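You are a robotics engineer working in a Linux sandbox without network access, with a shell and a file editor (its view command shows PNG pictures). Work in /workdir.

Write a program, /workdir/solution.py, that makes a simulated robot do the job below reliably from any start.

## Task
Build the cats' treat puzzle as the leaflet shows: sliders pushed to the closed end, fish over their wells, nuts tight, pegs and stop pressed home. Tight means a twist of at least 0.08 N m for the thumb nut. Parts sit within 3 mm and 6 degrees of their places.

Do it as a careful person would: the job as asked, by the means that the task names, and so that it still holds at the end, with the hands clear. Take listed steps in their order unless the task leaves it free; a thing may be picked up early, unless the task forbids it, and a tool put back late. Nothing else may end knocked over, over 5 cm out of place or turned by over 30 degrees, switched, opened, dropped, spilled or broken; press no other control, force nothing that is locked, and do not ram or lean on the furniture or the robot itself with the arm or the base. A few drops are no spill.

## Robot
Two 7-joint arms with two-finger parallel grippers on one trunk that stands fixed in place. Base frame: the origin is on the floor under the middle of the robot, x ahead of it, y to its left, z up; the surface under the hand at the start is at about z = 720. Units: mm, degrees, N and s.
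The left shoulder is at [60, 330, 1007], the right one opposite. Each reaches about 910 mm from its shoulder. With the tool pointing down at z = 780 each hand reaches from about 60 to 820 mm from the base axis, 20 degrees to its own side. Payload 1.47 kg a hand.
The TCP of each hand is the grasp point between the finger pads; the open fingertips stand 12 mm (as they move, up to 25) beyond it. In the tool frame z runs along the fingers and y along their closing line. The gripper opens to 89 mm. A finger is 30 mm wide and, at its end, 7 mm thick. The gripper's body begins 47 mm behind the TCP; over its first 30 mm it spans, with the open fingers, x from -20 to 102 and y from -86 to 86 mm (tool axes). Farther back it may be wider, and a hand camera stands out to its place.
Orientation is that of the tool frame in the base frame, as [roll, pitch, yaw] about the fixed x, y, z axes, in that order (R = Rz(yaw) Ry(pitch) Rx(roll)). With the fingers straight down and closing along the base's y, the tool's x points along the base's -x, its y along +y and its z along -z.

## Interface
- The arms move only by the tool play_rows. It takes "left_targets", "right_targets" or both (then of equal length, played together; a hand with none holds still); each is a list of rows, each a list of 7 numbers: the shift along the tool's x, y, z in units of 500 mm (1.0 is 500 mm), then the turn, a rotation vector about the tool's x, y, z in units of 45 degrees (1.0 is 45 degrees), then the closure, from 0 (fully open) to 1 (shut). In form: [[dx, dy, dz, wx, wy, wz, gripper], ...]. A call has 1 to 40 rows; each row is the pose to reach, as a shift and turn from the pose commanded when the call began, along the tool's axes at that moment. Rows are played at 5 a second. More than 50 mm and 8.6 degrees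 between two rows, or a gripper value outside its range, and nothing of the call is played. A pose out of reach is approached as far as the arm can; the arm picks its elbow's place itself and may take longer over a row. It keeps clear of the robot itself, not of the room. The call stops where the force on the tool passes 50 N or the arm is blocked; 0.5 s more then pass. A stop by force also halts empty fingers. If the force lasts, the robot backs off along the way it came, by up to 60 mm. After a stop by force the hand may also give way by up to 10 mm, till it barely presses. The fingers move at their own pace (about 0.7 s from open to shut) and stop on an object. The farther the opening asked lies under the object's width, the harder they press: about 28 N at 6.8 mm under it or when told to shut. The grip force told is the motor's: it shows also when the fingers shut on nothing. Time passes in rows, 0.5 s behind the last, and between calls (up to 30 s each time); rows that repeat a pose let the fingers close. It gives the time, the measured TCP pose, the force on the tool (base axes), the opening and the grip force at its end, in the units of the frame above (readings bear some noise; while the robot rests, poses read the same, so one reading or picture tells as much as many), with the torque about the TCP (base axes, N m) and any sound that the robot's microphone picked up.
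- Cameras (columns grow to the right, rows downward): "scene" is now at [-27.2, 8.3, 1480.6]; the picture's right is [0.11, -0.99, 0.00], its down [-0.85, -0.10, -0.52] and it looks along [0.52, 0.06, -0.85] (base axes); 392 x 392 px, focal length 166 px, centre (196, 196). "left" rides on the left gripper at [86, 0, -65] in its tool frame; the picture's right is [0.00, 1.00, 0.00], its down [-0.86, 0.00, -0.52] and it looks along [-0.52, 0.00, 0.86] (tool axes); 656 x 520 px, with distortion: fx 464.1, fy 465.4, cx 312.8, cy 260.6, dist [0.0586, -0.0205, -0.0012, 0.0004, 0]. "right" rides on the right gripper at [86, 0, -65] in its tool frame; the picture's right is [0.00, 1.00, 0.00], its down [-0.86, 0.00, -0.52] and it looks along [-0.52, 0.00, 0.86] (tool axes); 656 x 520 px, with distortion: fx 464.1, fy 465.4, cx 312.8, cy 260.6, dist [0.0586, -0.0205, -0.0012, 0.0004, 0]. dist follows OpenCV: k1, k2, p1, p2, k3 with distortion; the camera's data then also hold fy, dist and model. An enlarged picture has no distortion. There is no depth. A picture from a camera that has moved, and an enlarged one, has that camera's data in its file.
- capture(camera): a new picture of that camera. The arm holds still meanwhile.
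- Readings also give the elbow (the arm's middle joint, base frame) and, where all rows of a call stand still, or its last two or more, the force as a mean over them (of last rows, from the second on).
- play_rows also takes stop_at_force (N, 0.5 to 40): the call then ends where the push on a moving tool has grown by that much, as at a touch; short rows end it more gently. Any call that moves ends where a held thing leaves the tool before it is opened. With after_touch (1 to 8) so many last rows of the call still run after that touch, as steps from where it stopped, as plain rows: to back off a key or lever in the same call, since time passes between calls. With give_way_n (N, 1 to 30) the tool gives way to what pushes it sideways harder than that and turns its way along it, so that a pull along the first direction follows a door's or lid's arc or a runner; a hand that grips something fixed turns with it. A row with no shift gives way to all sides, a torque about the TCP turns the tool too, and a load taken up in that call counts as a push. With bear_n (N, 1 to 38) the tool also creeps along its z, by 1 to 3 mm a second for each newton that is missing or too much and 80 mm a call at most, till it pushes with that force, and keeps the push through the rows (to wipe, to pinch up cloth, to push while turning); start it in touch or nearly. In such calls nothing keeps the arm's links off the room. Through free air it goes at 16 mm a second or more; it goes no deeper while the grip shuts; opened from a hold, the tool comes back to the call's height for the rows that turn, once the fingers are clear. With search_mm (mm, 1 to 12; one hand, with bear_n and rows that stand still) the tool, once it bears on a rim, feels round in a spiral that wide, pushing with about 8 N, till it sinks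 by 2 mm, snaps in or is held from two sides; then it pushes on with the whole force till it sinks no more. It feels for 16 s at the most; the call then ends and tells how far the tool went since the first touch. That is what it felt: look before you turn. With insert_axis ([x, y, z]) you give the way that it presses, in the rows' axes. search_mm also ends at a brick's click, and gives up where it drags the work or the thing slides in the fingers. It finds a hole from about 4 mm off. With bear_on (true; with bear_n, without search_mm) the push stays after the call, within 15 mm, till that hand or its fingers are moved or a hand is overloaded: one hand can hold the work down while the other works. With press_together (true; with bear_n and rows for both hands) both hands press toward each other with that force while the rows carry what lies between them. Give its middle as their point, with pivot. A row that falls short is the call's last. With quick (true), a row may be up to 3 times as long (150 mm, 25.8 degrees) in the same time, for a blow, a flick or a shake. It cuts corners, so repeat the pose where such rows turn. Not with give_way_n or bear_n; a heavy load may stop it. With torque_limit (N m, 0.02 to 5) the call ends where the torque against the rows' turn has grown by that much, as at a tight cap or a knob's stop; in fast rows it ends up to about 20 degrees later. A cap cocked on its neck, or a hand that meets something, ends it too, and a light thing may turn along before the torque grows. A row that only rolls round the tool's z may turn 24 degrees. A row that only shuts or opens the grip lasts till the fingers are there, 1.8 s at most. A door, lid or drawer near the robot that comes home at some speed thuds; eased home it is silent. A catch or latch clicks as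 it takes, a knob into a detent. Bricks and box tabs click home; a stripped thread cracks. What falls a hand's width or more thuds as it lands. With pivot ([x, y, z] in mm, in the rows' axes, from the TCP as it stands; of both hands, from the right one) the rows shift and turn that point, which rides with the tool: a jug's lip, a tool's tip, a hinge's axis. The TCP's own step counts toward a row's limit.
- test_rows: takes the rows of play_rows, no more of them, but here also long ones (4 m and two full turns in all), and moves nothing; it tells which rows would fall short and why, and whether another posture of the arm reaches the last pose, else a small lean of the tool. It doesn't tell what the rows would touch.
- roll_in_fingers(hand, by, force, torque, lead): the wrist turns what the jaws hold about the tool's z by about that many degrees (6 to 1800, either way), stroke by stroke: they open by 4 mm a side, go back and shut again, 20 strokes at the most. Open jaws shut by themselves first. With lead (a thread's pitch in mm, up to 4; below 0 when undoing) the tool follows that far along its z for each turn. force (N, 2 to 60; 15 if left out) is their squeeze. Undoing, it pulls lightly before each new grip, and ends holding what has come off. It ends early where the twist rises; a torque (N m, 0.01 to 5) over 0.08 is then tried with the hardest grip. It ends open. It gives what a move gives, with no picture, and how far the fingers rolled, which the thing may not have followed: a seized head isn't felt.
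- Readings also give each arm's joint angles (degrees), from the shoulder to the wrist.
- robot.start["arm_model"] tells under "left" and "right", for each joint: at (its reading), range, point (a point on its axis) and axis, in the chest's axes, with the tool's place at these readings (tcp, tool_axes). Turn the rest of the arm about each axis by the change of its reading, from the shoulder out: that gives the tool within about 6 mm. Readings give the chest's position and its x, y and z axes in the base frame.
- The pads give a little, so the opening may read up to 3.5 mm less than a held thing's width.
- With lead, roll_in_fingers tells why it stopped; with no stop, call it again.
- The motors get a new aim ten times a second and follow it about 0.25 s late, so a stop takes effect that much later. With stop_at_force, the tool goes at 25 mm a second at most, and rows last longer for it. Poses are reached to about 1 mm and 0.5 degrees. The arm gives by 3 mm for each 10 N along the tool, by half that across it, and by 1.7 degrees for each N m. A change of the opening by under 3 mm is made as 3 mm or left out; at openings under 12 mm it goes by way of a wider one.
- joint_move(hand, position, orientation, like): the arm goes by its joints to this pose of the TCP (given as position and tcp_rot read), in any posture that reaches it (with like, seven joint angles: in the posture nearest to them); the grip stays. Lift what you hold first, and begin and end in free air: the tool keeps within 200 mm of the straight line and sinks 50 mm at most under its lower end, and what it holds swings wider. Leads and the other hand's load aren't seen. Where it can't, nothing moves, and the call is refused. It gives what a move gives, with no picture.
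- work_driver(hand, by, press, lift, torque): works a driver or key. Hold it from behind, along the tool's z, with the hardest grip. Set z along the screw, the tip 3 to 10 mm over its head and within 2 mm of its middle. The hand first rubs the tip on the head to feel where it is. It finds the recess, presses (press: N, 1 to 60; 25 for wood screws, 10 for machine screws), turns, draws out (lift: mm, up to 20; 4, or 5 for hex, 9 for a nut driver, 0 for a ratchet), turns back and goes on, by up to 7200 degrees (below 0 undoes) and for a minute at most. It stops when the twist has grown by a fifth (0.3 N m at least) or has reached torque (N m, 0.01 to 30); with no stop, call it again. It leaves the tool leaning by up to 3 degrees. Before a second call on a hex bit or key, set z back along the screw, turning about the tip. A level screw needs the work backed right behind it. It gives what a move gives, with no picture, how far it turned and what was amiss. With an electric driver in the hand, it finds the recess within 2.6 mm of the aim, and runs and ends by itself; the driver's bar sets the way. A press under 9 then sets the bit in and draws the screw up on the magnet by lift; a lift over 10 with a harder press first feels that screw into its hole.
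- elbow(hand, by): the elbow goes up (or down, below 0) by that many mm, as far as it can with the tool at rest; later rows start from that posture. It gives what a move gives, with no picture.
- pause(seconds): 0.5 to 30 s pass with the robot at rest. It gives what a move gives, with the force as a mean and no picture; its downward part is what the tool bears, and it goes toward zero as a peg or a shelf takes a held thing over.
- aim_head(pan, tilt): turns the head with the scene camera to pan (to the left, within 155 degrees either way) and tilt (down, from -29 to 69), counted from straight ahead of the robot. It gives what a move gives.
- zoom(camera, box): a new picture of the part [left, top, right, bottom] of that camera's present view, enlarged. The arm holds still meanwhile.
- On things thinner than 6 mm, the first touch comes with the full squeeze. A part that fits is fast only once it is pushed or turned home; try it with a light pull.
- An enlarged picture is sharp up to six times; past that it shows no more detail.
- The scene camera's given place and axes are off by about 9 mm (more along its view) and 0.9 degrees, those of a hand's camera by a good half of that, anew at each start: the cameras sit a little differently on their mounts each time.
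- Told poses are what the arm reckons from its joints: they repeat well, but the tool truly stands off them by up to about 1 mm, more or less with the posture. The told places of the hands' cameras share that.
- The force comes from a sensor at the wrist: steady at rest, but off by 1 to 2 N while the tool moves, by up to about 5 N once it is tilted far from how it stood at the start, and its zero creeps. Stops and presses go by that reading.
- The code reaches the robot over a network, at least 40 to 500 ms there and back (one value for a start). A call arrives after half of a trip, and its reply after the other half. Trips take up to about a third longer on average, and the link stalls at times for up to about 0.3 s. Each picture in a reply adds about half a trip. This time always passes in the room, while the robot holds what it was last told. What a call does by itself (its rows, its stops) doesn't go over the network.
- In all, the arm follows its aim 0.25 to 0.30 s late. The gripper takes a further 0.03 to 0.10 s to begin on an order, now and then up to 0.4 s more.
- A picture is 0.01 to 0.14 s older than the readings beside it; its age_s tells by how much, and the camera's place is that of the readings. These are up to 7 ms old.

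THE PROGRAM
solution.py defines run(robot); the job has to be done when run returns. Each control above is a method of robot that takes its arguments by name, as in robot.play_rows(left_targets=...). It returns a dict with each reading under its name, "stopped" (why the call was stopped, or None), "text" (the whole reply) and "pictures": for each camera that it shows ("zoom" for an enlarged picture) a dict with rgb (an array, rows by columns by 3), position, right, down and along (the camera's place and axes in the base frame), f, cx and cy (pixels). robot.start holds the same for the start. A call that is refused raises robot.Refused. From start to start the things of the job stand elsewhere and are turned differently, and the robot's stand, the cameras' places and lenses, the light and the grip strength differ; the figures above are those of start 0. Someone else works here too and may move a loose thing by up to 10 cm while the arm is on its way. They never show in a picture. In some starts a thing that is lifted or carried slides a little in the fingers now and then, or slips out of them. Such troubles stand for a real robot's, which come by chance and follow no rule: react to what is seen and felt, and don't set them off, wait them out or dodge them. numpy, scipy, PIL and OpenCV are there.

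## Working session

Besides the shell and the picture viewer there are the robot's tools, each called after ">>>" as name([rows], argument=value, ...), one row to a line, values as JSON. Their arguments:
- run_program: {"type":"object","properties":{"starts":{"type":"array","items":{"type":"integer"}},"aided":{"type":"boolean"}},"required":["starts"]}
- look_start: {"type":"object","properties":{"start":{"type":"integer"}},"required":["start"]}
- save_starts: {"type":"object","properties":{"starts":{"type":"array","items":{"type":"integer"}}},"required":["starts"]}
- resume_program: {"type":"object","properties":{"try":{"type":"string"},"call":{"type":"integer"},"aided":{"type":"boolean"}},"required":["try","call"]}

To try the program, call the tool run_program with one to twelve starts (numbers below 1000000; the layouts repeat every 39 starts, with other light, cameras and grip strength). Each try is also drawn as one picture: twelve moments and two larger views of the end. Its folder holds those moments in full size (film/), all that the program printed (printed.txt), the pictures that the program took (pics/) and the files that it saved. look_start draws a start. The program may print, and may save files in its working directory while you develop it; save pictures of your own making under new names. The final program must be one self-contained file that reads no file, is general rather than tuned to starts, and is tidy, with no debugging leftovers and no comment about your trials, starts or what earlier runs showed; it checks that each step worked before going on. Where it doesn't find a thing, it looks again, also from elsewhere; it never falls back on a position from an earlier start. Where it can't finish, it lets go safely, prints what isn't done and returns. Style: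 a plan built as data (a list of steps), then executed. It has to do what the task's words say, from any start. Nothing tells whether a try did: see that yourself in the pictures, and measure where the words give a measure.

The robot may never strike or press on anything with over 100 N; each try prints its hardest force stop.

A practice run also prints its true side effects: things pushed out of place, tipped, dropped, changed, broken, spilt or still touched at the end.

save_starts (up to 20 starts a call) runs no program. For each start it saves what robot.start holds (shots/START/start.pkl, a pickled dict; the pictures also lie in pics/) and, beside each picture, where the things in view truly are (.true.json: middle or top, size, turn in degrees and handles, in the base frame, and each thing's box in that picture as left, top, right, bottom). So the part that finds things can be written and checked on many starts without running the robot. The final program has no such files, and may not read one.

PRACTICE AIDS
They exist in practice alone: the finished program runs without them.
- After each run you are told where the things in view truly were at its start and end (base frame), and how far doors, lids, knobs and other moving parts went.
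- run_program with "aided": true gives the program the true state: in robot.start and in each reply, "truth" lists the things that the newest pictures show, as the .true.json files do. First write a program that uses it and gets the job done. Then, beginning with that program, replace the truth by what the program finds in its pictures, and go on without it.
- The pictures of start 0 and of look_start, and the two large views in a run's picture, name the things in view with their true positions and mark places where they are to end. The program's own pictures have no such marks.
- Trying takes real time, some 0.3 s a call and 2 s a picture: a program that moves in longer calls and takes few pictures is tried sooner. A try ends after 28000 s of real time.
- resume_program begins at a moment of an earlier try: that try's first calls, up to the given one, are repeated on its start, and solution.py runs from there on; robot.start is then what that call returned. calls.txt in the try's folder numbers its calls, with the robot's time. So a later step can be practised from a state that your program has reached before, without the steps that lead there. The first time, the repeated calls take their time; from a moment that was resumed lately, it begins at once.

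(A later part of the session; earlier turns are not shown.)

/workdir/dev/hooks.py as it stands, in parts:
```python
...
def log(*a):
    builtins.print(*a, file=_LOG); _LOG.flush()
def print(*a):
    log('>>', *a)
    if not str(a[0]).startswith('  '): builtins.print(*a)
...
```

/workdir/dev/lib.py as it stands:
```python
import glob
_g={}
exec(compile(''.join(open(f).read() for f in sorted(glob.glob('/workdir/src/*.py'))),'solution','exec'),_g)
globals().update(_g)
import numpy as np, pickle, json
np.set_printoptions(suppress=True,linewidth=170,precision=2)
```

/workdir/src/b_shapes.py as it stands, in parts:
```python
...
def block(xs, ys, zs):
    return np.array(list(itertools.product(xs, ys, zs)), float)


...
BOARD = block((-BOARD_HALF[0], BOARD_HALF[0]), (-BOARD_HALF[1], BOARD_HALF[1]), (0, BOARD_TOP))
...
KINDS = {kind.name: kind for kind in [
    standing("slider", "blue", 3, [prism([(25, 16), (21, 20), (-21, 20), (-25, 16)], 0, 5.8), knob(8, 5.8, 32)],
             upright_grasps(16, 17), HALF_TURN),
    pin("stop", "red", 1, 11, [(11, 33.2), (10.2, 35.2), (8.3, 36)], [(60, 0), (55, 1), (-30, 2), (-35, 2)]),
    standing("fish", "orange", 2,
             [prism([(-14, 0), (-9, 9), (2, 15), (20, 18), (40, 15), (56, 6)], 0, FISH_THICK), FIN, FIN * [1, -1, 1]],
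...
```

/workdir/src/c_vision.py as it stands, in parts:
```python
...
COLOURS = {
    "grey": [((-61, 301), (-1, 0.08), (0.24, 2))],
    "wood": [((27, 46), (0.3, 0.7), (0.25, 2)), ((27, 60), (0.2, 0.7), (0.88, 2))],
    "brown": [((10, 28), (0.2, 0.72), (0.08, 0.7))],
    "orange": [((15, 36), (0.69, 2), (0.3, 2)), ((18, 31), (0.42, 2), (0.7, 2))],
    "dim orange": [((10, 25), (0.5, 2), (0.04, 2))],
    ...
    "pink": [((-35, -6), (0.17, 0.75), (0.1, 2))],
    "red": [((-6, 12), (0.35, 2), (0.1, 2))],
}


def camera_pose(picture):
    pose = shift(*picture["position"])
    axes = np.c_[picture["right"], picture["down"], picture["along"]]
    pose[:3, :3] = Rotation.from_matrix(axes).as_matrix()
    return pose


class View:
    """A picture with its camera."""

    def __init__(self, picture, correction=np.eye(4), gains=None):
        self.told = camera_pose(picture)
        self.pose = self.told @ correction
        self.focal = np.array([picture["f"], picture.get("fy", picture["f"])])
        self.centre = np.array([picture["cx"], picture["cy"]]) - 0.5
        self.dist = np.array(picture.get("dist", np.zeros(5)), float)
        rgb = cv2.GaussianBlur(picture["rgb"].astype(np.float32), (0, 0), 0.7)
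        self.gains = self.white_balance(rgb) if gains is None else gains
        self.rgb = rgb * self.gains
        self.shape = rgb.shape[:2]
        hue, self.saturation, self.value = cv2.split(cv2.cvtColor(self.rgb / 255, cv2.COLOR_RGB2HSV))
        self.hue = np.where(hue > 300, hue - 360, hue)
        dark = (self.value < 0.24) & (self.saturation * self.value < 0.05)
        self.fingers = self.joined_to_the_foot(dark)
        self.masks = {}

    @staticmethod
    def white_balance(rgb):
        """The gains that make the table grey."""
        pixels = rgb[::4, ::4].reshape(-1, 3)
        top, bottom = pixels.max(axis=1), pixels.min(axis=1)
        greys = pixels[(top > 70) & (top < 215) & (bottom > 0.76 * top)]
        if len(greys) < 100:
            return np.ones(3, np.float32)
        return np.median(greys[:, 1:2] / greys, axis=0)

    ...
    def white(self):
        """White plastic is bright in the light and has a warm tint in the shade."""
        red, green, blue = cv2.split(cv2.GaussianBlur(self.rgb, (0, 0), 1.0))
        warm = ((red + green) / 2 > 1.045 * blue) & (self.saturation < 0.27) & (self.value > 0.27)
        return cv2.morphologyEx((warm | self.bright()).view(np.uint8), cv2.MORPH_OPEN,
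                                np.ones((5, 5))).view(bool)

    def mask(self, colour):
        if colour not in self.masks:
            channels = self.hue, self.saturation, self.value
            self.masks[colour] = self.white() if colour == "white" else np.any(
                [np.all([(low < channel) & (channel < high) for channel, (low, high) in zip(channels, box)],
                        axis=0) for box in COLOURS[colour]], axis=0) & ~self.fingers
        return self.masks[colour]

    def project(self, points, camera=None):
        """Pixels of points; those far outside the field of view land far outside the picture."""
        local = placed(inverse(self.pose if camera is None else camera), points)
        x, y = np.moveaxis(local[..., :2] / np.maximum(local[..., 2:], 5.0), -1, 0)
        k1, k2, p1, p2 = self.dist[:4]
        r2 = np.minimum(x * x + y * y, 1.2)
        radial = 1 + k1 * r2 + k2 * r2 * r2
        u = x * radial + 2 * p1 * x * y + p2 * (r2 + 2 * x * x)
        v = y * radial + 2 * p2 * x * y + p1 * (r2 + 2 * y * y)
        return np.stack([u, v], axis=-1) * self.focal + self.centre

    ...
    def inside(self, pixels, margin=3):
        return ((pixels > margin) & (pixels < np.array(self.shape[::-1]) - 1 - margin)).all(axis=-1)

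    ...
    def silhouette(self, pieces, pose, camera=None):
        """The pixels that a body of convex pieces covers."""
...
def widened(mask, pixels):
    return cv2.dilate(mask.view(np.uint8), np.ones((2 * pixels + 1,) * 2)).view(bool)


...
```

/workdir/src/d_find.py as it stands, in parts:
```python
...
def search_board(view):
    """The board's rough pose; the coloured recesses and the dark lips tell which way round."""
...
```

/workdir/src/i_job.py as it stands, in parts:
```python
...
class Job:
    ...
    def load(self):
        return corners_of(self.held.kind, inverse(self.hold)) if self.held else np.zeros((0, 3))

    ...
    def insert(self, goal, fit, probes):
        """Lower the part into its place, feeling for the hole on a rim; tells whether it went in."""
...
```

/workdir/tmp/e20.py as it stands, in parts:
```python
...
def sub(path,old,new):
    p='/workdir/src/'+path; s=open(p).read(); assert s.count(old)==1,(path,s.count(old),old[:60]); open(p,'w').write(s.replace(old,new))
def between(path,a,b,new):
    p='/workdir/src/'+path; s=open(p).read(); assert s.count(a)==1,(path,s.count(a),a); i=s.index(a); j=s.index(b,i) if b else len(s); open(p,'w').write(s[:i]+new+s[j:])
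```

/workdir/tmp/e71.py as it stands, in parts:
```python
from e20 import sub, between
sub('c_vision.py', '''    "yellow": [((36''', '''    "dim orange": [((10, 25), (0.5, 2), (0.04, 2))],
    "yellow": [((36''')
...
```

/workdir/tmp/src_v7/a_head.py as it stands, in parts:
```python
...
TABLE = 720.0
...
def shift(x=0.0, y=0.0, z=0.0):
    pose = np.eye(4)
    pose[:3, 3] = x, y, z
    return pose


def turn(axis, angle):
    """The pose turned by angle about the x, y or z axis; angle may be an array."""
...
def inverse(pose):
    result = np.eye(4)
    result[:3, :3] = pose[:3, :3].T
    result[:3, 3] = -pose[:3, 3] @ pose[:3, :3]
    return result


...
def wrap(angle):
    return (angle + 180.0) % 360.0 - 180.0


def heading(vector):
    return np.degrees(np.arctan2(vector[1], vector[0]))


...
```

>>> save_starts(starts=[258,259,260,261,262,263,264,265,266,267,268,269,270,271,272,273,274,275,276,277])

```text
shots/258: start.pkl, pics/000_scene.true.json, pics/000_right.true.json, pics/000_left.true.json
shots/259: start.pkl, pics/000_scene.true.json, pics/000_right.true.json, pics/000_left.true.json
shots/260: start.pkl, pics/000_scene.true.json, pics/000_right.true.json, pics/000_left.true.json
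shots/261: start.pkl, pics/000_scene.true.json, pics/000_right.true.json, pics/000_left.true.json
shots/262: start.pkl, pics/000_scene.true.json, pics/000_right.true.json, pics/000_left.true.json
shots/263: start.pkl, pics/000_scene.true.json, pics/000_right.true.json, pics/000_left.true.json
shots/264: start.pkl, pics/000_scene.true.json, pics/000_right.true.json, pics/000_left.true.json
shots/265: start.pkl, pics/000_scene.true.json, pics/000_right.true.json, pics/000_left.true.json
shots/266: start.pkl, pics/000_scene.true.json, pics/000_right.true.json, pics/000_left.true.json
shots/267: start.pkl, pics/000_scene.true.json, pics/000_right.true.json, pics/000_left.true.json
shots/268: start.pkl, pics/000_scene.true.json, pics/000_right.true.json, pics/000_left.true.json
shots/269: start.pkl, pics/000_scene.true.json, pics/000_right.true.json, pics/000_left.true.json
shots/270: start.pkl, pics/000_scene.true.json, pics/000_right.true.json, pics/000_left.true.json
shots/271: start.pkl, pics/000_scene.true.json, pics/000_right.true.json, pics/000_left.true.json
shots/272: start.pkl, pics/000_scene.true.json, pics/000_right.true.json, pics/000_left.true.json
shots/273: start.pkl, pics/000_scene.true.json, pics/000_right.true.json, pics/000_left.true.json
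shots/274: start.pkl, pics/000_scene.true.json, pics/000_right.true.json, pics/000_left.true.json
shots/275: start.pkl, pics/000_scene.true.json, pics/000_right.true.json, pics/000_left.true.json
shots/276: start.pkl, pics/000_scene.true.json, pics/000_right.true.json, pics/000_left.true.json
shots/277: start.pkl, pics/000_scene.true.json, pics/000_right.true.json, pics/000_left.true.json
```

```bash
cd /workdir; head -c 900 shots/135/pics/000_right.true.json; cat > tmp/t58.py <<'EOF'
import sys,glob,os; sys.path.insert(0,'/workdir/dev')
from lib import *
R=[]
for s in sorted(map(int,os.listdir('/workdir/shots'))):
    st=pickle.load(open(f'/workdir/shots/{s}/start.pkl','rb'))
    for c in('left','right','scene'):
        p=st['pictures'][c]; v=View(p,gains=np.ones(3,'f4'))
        g=np.stack(np.meshgrid(np.arange(380,700,8.),np.arange(-450,450,8.),[720.]),-1).reshape(-1,3); px=v.project(g); px=px[v.inside(px)].round().astype(int)
        q=v.rgb[px[:,1],px[:,0]]; q=q[q.max(1)>60]
        ch=np.log((q[:,[0,2]]+1)/(q[:,1:2]+1))
        H,a,b=np.histogram2d(*ch.T,bins=100,range=[[-.5,.5]]*2); H=cv2.GaussianBlur(H,(0,0),1.5); i,j=np.unravel_index(H.argmax(),H.shape); m=np.array([a[i],b[j]])+.005
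        near=np.linalg.norm(ch-m,axis=1)<.04
        hp=(p['rgb'][...,1].astype('f4')-cv2.GaussianBlur(p['rgb'][...,1].astype('f4'),(0,0),1.5))[px[:,1],px[:,0]]
        R.append((s,c,np.median(q[near],0),near.mean(),np.exp(-m),View.white_balance(v.rgb),1.48*np.median(abs(hp))))
pickle.dump(R,open('/workdir/tmp/casts.pkl','wb'))
for c in('left','right','scene'):
    A=[r for r in R if r[1]==c]; G=np.array([r[4] for r in A]); V=np.array([r[2] for r in A])
    print(c,len(A),'gainR',np.percentile(G[:,0],[0,5,25,50,75,95,100]),'gainB',np.percentile(G[:,1],[0,5,25,50,75,95,100]))
    print('   green',np.percentile(V[:,1],[0,5,25,50,75,95,100]),'share',np.percentile([r[3] for r in A],[0,5,50]),'noise',np.percentile([r[6] for r in A],[0,25,50,75,95,100]))
    print('   differ',[(r[0],r[4].round(2).tolist(),r[5][[0,2]].round(2).tolist()) for r in A if abs(r[4]-r[5][[0,2]]).max()>.03])
    print('   brightest',[(r[0],int(r[2].max())) for r in sorted(A,key=lambda r:-r[2].max())[:8]],'darkest',[(r[0],int(r[2].max())) for r in sorted(A,key=lambda r:r[2].max())[:6]],'noisy',[(r[0],round(float(r[6]),1)) for r in sorted(A,key=lambda r:-r[6])[:5]])
EOF
OPENBLAS_NUM_THREADS=1 python tmp/t58.py | sed -e 's/\(\.[0-9][0-9]\)[0-9]*/\1/g'
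```

```text
{"time_s": 0.0, "things": [{"name": "puzzle board", "centre": [554.0, 52.0, 744.0], "size": [320.0, 220.0, 49.0], "yaw": -90.0, "tilt": 0, "foot_top_z": [720.0, 769.0]}, {"name": "blue slider", "centre": [380.0, -150.0, 736.0], "size": [50.0, 40.0, 32.0], "yaw": -109.0, "tilt": 0, "foot_top_z": [720.0, 752.0]}, {"name": "blue slider", "centre": [485.0, -151.0, 736.0], "size": [50.0, 40.0, 32.0], "yaw": -94.0, "tilt": 0, "foot_top_z": [720.0, 752.0]}, {"name": "blue slider", "centre": [548.0, -164.0, 736.0], "size": [50.0, 40.0, 32.0], "yaw": -99.0, "tilt": 0, "foot_top_z": [720.0, 752.0]}, {"name": "teal cup", "centre": [595.0, 483.0, 747.0], "size": [46.0, 46.0, 54.0], "yaw": -161.0, "tilt": 0, "foot_top_z": [720.0, 774.0]}, {"name": "cup lid", "centre": [382.0, 396.0, 733.0], "size": [48.0, 48.0, 27.0], "yaw": -87.0, "tilt": 0, "foot_top_z": [720.0, 747.0]}, {"name": "yellow cup", "cenleft 119 gainR [0.79 0.94 1.   1.02 1.04 1.07 1.09] gainB [0.94 0.97 1.01 1.03 1.06 1.1  1.26]
   green [115.22 130.7  140.4  150.92 157.87 172.03 190.85] share [0.4  0.45 0.58] noise [0.84 1.26 1.63 2.15 2.66 3.16]
   differ [(142, [0.79, 1.26], [1.0, 1.0])]
   brightest [(269, 191), (265, 186), (255, 185), (252, 184), (258, 181), (227, 180), (276, 177), (25, 174)] darkest [(208, 115), (273, 123), (27, 125), (0, 128), (233, 128), (6, 130)] noisy [(266, 3.2), (265, 3.0), (205, 3.0), (231, 2.8), (258, 2.8)]
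right 119 gainR [0.91 0.95 0.98 1.01 1.04 1.07 1.11] gainB [0.94 0.97 1.   1.04 1.07 1.11 1.13]
   green [116.3  121.1  133.82 142.93 155.22 167.1  191.44] share [0.34 0.37 0.49] noise [0.96 1.38 1.86 2.3  2.75 2.96]
   differ []
   brightest [(135, 207), (7, 188), (237, 181), (230, 179), (207, 178), (9, 177), (269, 175), (276, 169)] darkest [(33, 116), (201, 117), (22, 119), (213, 119), (264, 121), (11, 121)] noisy [(35, 3.0), (142, 2.9), (33, 2.9), (266, 2.8), (247, 2.8)]
scene 119 gainR [0.92 0.97 0.99 1.01 1.04 1.07 1.17] gainB [0.89 0.96 1.01 1.04 1.06 1.1  1.13]
   green [ 86.89 102.96 115.25 123.34 130.59 146.44 181.2 ] share [0.44 0.46 0.51] noise [2.62 3.93 4.42 4.94 5.98 7.27]
   differ [(0, [1.01, 1.05], [1.0, 1.09]), (1, [1.01, 1.03], [1.00, 1.07]), (2, [1.01, 1.06], [0.99, 1.10]), (3, [0.98, 1.03], [0.98, 1.08]), (4, [0.98, 1.07], [0.98, 1.12]), (5, [1.06, 1.0], [1.03, 1.05]), (6, [1.07, 1.01], [1.05, 1.04]), (7, [1.0, 1.03], [1.0, 1.08]), (8, [0.99, 1.03], [0.99, 1.09]), (9, [0.98, 1.08], [0.97, 1.12]), (10, [1.05, 1.02], [1.02, 1.07]), (11, [0.98, 1.07], [0.95, 1.11]), (13, [1.06, 1.02], [1.03, 1.07]), (14, [0.99, 1.01], [0.98, 1.03]), (15, [1.03, 1.05], [1.00, 1.10]), (16, [0.99, 1.01], [0.98, 1.07]), (17, [0.98, 1.09], [0.97, 1.13]), (18, [1.0, 1.01], [0.99, 1.08]), (19, [1.06, 0.97], [1.03, 1.02]), (20, [1.03, 1.03], [1.01, 1.07]), (21, [0.99, 1.03], [0.98, 1.09]), (23, [1.06, 1.03], [1.03, 1.08]), (24, [0.99, 1.05], [0.97, 1.12]), (25, [1.05, 1.0], [1.03, 1.04]), (26, [1.03, 1.03], [1.01, 1.08]), (27, [1.01, 1.09], [1.0, 1.12]), (29, [1.02, 1.06], [1.00, 1.10]), (30, [0.95, 1.06], [0.94, 1.11]), (32, [1.17, 0.92], [1.13, 0.99]), (33, [1.03, 1.04], [1.01, 1.09]), (34, [0.99, 1.08], [0.98, 1.12]), (35, [1.05, 1.01], [1.03, 1.07]), (36, [1.06, 1.03], [1.03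, 1.09]), (38, [1.0, 1.02], [0.99, 1.04]), (135, [0.99, 1.05], [0.99, 1.11]), (142, [1.08, 1.06], [1.07, 1.10]), (202, [1.01, 1.07], [1.0, 1.12]), (203, [1.0, 1.03], [0.99, 1.08]), (204, [1.02, 1.05], [1.00, 1.10]), (205, [1.02, 0.99], [1.0, 1.05]), (206, [0.98, 1.08], [0.95, 1.12]), (207, [0.97, 0.89], [0.94, 0.94]), (208, [1.03, 1.03], [1.01, 1.08]), (209, [1.0, 1.06], [0.98, 1.11]), (210, [1.08, 0.94], [1.04, 1.0]), (211, [1.0, 1.04], [0.99, 1.09]), (212, [0.99, 1.1], [0.97, 1.12]), (213, [1.01, 0.99], [1.0, 1.04]), (214, [1.03, 1.08], [1.00, 1.11]), (215, [1.1, 1.0], [1.09, 1.04]), (216, [1.02, 1.0], [1.00, 1.04]), (217, [1.03, 1.06], [1.00, 1.11]), (218, [1.03, 1.09], [1.00, 1.12]), (219, [1.02, 1.12], [1.00, 1.17]), (220, [0.98, 1.05], [0.98, 1.10]), (221, [0.99, 1.04], [0.98, 1.09]), (222, [1.04, 1.0], [1.02, 1.04]), (223, [0.98, 1.06], [0.98, 1.11]), (224, [1.03, 1.03], [1.01, 1.08]), (225, [1.07, 1.01], [1.04, 1.03]), (226, [1.02, 1.03], [1.01, 1.08]), (227, [0.99, 1.04], [0.98, 1.10]), (228, [1.01, 1.04], [1.0, 1.09]), (229, [1.07, 1.01], [1.04, 1.05]), (230, [1.01, 0.99], [1.0, 1.04]), (231, [1.04, 1.01], [1.02, 1.04]), (232, [1.02, 1.04], [1.01, 1.07]), (233, [1.01, 1.02], [1.0, 1.08]), (236, [1.01, 1.0], [1.0, 1.05]), (239, [1.01, 0.98], [1.0, 1.01]), (240, [1.08, 0.98], [1.04, 1.03]), (241, [1.03, 0.99], [1.01, 1.04]), (243, [1.07, 1.0], [1.04, 1.07]), (244, [1.06, 1.0], [1.04, 1.03]), (245, [1.02, 1.07], [1.00, 1.10]), (246, [1.02, 1.04], [1.00, 1.08]), (247, [1.0, 1.04], [0.99, 1.08]), (248, [1.02, 1.08], [1.0, 1.12]), (249, [1.04, 1.01], [1.01, 1.05]), (251, [1.05, 1.03], [1.03, 1.07]), (252, [1.01, 1.07], [0.99, 1.12]), (253, [1.02, 1.05], [1.00, 1.10]), (254, [1.06, 0.95], [1.03, 1.00]), (255, [1.0, 1.06], [0.98, 1.09]), (256, [1.01, 1.05], [1.0, 1.11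]), (257, [1.04, 1.06], [1.02, 1.10]), (258, [1.06, 1.02], [1.05, 1.05]), (259, [1.06, 0.98], [1.03, 1.03]), (260, [1.0, 1.06], [1.0, 1.09]), (261, [0.97, 1.07], [0.95, 1.12]), (262, [0.99, 1.11], [0.98, 1.15]), (263, [1.0, 1.06], [0.99, 1.11]), (264, [0.99, 1.05], [0.98, 1.10]), (265, [0.99, 1.06], [0.98, 1.11]), (266, [1.01, 1.06], [1.0, 1.10]), (267, [1.01, 1.06], [1.0, 1.11]), (268, [1.0, 1.08], [0.99, 1.12]), (269, [1.03, 1.04], [1.01, 1.10]), (270, [1.05, 1.03], [1.03, 1.09]), (271, [1.09, 0.96], [1.04, 1.01]), (272, [1.01, 1.05], [1.0, 1.11]), (273, [0.99, 1.0], [0.98, 1.04]), (274, [1.04, 0.97], [1.02, 1.02]), (275, [1.05, 1.0], [1.02, 1.05]), (276, [1.03, 0.96], [1.00, 1.01]), (277, [1.04, 0.99], [1.02, 1.04])]
   brightest [(28, 189), (135, 166), (242, 156), (239, 151), (237, 150), (244, 148), (38, 147), (260, 146)] darkest [(10, 86), (208, 96), (203, 98), (249, 98), (234, 101), (272, 101)] noisy [(276, 7.3), (28, 6.6), (223, 6.4), (218, 6.3), (272, 6.2)]
```

```bash
cd /workdir && cat > tmp/t59.py <<'EOF'
"pixel samples by kind, raw, with the camera's table colour"
import sys,glob; sys.path.insert(0,'/workdir/dev')
from show import *
import collections
casts={(r[0],r[1]):r[2] for r in pickle.load(open('/workdir/tmp/casts.pkl','rb'))}
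out=[]
rng=np.random.default_rng(0)
for run in ['025_start135','025_start142','025_start137','025_start143','025_start148','024_start54','024_start55','017_start48','017_start84','016_start44','016_start46']:
    fs=sorted(glob.glob(f'/workdir/runs/{run}/v*.pkl'))
    sc=pickle.load(open(f'/workdir/runs/{run}/scene.pkl','rb')) if run[:3]=='025' else None
    for f in fs[3:5]+fs[8:30] if sc else fs[12::2]:
        d,v=load(run,f[-8:-4]); raw=cv2.GaussianBlur(d['pic']['rgb'].astype('f4'),(0,0),.7)
        board=sc['board'] if sc else d['board']
        parts=[(k,p) for k,p,*_ in (sc['loose'] if sc else d['loose'])]+[(k,board@p) for k,p in d['built']]
        if run=='025_start135': parts.append(('fish',shift(418,-265,720)@turn('z',81)@shift(-27.8)))
        if d['held']: parts.append((d['held'],d['tool']@inverse(d['hold'])))
        sil=[v.silhouette(KINDS[k].pieces,p) for k,p in parts]; cnt=np.sum([widened(s,3) for s in sil],0) if sil else 0
        bs=v.silhouette([BOARD],board); er=lambda m:cv2.erode(m.view('u1'),np.ones((7,7))).view(bool)
        fing=widened(v.fingers,4)
        items=[(k,er(s)&(cnt==1)&~fing&(~bs if p[2,3]<730 else True)) for (k,p),s in zip(parts,sil)]
        items.append(('wood',er(v.silhouette([block((-155,155),(-50,40),(29,))],board))&(cnt==0)&~fing))
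        for k,m in items:
            px=raw[m]
            if len(px)>30: out.append((run,d['side'],k,d['gains'],px[rng.choice(len(px),min(len(px),300),False)]))
pickle.dump(out,open('/workdir/tmp/samples.pkl','wb'))
for key in [('025_start135','right'),('025_start135','left'),('025_start142','left'),('024_start55','left'),('024_start55','right')]:
    print(key)
    for k in ['fish','wood','yellow cup','pink cup','teal cup','lid','rack','nut','stop','peg','slider']:
        A=[o[4] for o in out if o[:3]==(*key,k)]
        if not A: continue
        A=np.vstack(A); A=A[A.sum(1).argsort()]; n=len(A)
        print('  %-10s'%k,*[np.median(A[int(n*a):int(n*b)],0).astype(int) for a,b in((.1,.2),(.45,.55),(.7,.8),(.9,.98))],'clip %.2f'%(A.max(1)>248).mean())
EOF
OPENBLAS_NUM_THREADS=1 python tmp/t59.py
```

```text
('025_start135', 'right')
  fish       [254 163  52] [254 180  72] [254 180  91] [254 193  99] clip 0.87
  wood       [254 207 126] [254 225 141] [254 235 150] [254 243 159] clip 0.96
  pink cup   [106  56  52] [150  78  77] [177  93  95] [227 147 149] clip 0.04
  rack       [102  63  41] [165 103  65] [172 116  82] [190 128  91] clip 0.00
  nut        [206 182 148] [254 254 254] [254 254 254] [254 254 254] clip 0.73
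  stop       [197  52  37] [251  73  54] [254  92  73] [254 110  90] clip 0.52
  peg        [ 96 156  62] [121 189  80] [135 201  93] [152 214 108] clip 0.00
  slider     [ 70  97 139] [ 97 131 185] [118 147 196] [137 163 209] clip 0.00
('025_start135', 'left')
  fish       [107  54  20] [194 123  59] [218 141  69] [222 147  74] clip 0.00
  wood       [201 165 100] [212 179 115] [220 188 123] [229 198 132] clip 0.00
  yellow cup [86 66 20] [118  96  32] [137 112  38] [200 177  71] clip 0.00
  pink cup   [97 46 52] [127  76  81] [145  92  97] [206 152 161] clip 0.00
  teal cup   [ 3 32 26] [21 55 47] [43 96 86] [ 56 140 125] clip 0.00
  lid        [96 67 46] [117  85  62] [129  95  70] [140 103  77] clip 0.00
  rack       [102  72  49] [115  81  57] [123  86  60] [130  92  64] clip 0.00
  nut        [173 172 153] [228 229 214] [236 236 219] [243 245 230] clip 0.01
  stop       [151  41  32] [177  54  43] [186  70  59] [193  85  73] clip 0.00
  peg        [ 74 133  56] [ 88 150  69] [101 164  81] [116 181  94] clip 0.00
  slider     [ 55  81 120] [ 72 108 160] [ 90 118 161] [ 94 126 175] clip 0.00
('025_start142', 'left')
  wood       [33 24 15] [238 148  72] [251 162  84] [254 174  93] clip 0.30
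('024_start55', 'left')
  fish       [115  53  16] [211 119  54] [223 132  64] [241 149  79] clip 0.02
  wood       [167 126  78] [198 155 100] [214 170 112] [229 188 128] clip 0.00
  yellow cup [61 41  4] [104  73  17] [148 114  36] [203 164  45] clip 0.00
  pink cup   [96 53 57] [127  69  75] [143  80  88] [197 130 139] clip 0.00
  teal cup   [ 5 39 34] [48 66 49] [64 82 62] [ 82 119 110] clip 0.00
  lid        [66 41 27] [108  71  50] [124  84  61] [141  97  74] clip 0.00
  rack       [57 36 24] [103  64  41] [121  76  49] [134  84  54] clip 0.00
  nut        [120 111  96] [205 189 169] [236 228 213] [245 238 224] clip 0.02
  peg        [53 71 26] [ 70 101  40] [ 89 146  66] [115 171  91] clip 0.00
  slider     [33 39 56] [97 81 80] [ 91  99 127] [206 163 107] clip 0.00
('024_start55', 'right')
  fish       [132  64  22] [224 134  58] [242 145  61] [240 153  81] clip 0.02
  wood       [163 125  75] [196 156 101] [214 174 115] [232 194 132] clip 0.00
  yellow cup [66 47  6] [109  78  23] [136 101  32] [170 129  37] clip 0.00
  pink cup   [60 40 33] [91 39 48] [97 41 50] [106  46  57] clip 0.00
  lid        [53 36 25] [89 59 41] [115  73  47] [141  91  62] clip 0.00
  rack       [41 28 19] [87 57 39] [101  65  42] [110  76  58] clip 0.00
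  nut        [212 199 181] [230 229 220] [244 243 234] [249 246 236] clip 0.18
  stop       [36  6  4] [102  29  20] [117  39  30] [117  64  60] clip 0.00
  peg        [50 73 27] [ 67 107  43] [ 79 132  60] [107 168  84] clip 0.00
  slider     [25 37 62] [111  75  57] [122  90  78] [213 171 113] clip 0.00
```

```bash
cd /workdir/tmp && cat > e74.py <<'EOF'
from e20 import sub, between
between('c_vision.py', '''    @staticmethod
    def white_balance(rgb):''', '''    @staticmethod
    def joined_to_the_foot''', '''    def balance(self, rgb):
        """The gains that turn the commonest tint over the middle of the table into its usual grey."""
        pixels = self.project(block(range(380, 700, 12), range(-450, 450, 18), (TABLE,)))
        columns, rows = pixels[self.inside(pixels)].astype(int).T
        colours = rgb[rows, columns][rgb[rows, columns, 1] > 55]
        if len(colours) < 30:
            return np.ones(3, np.float32)
        tints = colours / colours.sum(axis=1, keepdims=True)
        alike = np.linalg.norm(tints[:, None] - tints, axis=2) < 0.012
        return TABLE_GREY / np.median(colours[alike[alike.sum(axis=1).argmax()]], axis=0)

''')
sub('c_vision.py', '''        self.gains = self.white_balance(rgb) if gains is None else gains
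        self.rgb = rgb * self.gains
        self.shape = rgb.shape[:2]
''', '''        self.shape, self.burnt = rgb.shape[:2], rgb[..., 0] > 246
        self.gains = self.balance(rgb) if gains is None else gains
        self.rgb = rgb * self.gains
''')
between('c_vision.py', '''    def mask(self, colour):''', '''    def project(''', '''    def mask(self, colour):
        if colour not in self.masks and colour == "white":
            self.masks[colour] = self.white()
        if colour not in self.masks:
            mask = within((self.hue, self.saturation, self.value), COLOURS[colour])
            if colour in BURNT_COLOURS:
                blueness = self.rgb[..., 2] / (self.rgb[..., 1] + 1)
                mask = np.where(self.burnt, within((self.hue, blueness), BURNT_COLOURS[colour]), mask)
            self.masks[colour] = mask & ~self.fingers
        return self.masks[colour]

''')
sub('c_vision.py', '''    "red": [((-6, 12), (0.35, 2), (0.1, 2))],
}
''', '''    "red": [((-6, 12), (0.35, 2), (0.1, 2))],
}
# Where the camera's red is burnt out, ranges of hue and of blue over green take their place.
BURNT_COLOURS = {
    "wood": [((27, 130), (0.55, 0.9))],
    "orange": [((15, 46), (0.2, 0.6))],
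    "yellow": [((46, 130), (-1, 0.5))],
    "pale yellow": [((42, 130), (-1, 0.8))],
    "pink": [((-61, -3), (0.95, 1.4)), ((260, 301), (1.05, 1.4))],
}
TABLE_GREY = 145.0


def within(channels, boxes):
    """The pixels whose channels all lie in the ranges of one of the boxes."""
    return np.any([np.all([(low < channel) & (channel < high) for channel, (low, high) in zip(channels, box)], axis=0)
                   for box in boxes], axis=0)
''')
EOF
python e74.py; cd ..; cat > tmp/t60.py <<'EOF'
"board from the head camera on all saved starts; levels"
import sys,glob,os; sys.path.insert(0,'/workdir/dev')
from lib import *
casts={(r[0],r[1]):r[2] for r in pickle.load(open('/workdir/tmp/casts.pkl','rb'))}
Q=[]
for s in sorted(map(int,os.listdir('/workdir/shots')))[int(sys.argv[1])::2]:
    st=pickle.load(open(f'/workdir/shots/{s}/start.pkl','rb'))
    for c in('left','right','scene'):
        v=View(st['pictures'][c]); e=v.gains*casts[s,c]/145
        if abs(e-1).max()>.06 or np.ptp(e)>.025: print(s,c,e)
    t=[x for x in json.load(open(f'/workdir/shots/{s}/pics/000_scene.true.json'))['things'] if 'board' in x['name']][0]
    p,q=search_board(v); d=np.linalg.norm(p[:2,3]-t['centre'][:2]); a=wrap(heading(p[:,0])-t['yaw']); Q.append(q)
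    if q<.6 or d>30 or abs(a)>8: print(s,'board q%.2f d%.0f a%.0f'%(q,d,a))
print(np.percentile(Q,[0,5,50]))
EOF
export OPENBLAS_NUM_THREADS=1; (python tmp/t60.py 0 > tmp/o1.txt 2>&1 &); python tmp/t60.py 1 > tmp/o2.txt 2>&1; sleep 8; cat tmp/o1.txt tmp/o2.txt
```

```text
10 board q0.79 d32 a2
16 board q0.85 d38 a2
221 board q0.81 d30 a1
249 board q0.85 d43 a-1
261 board q0.85 d31 a0
269 board q0.78 d32 a-2
[0.63 0.66 0.77]
7 board q0.83 d40 a1
35 board q0.60 d32 a2
37 board q0.61 d38 a-2
204 board q0.83 d31 a1
244 board q0.80 d30 a2
276 board q0.71 d33 a1
[0.6  0.66 0.77]
```

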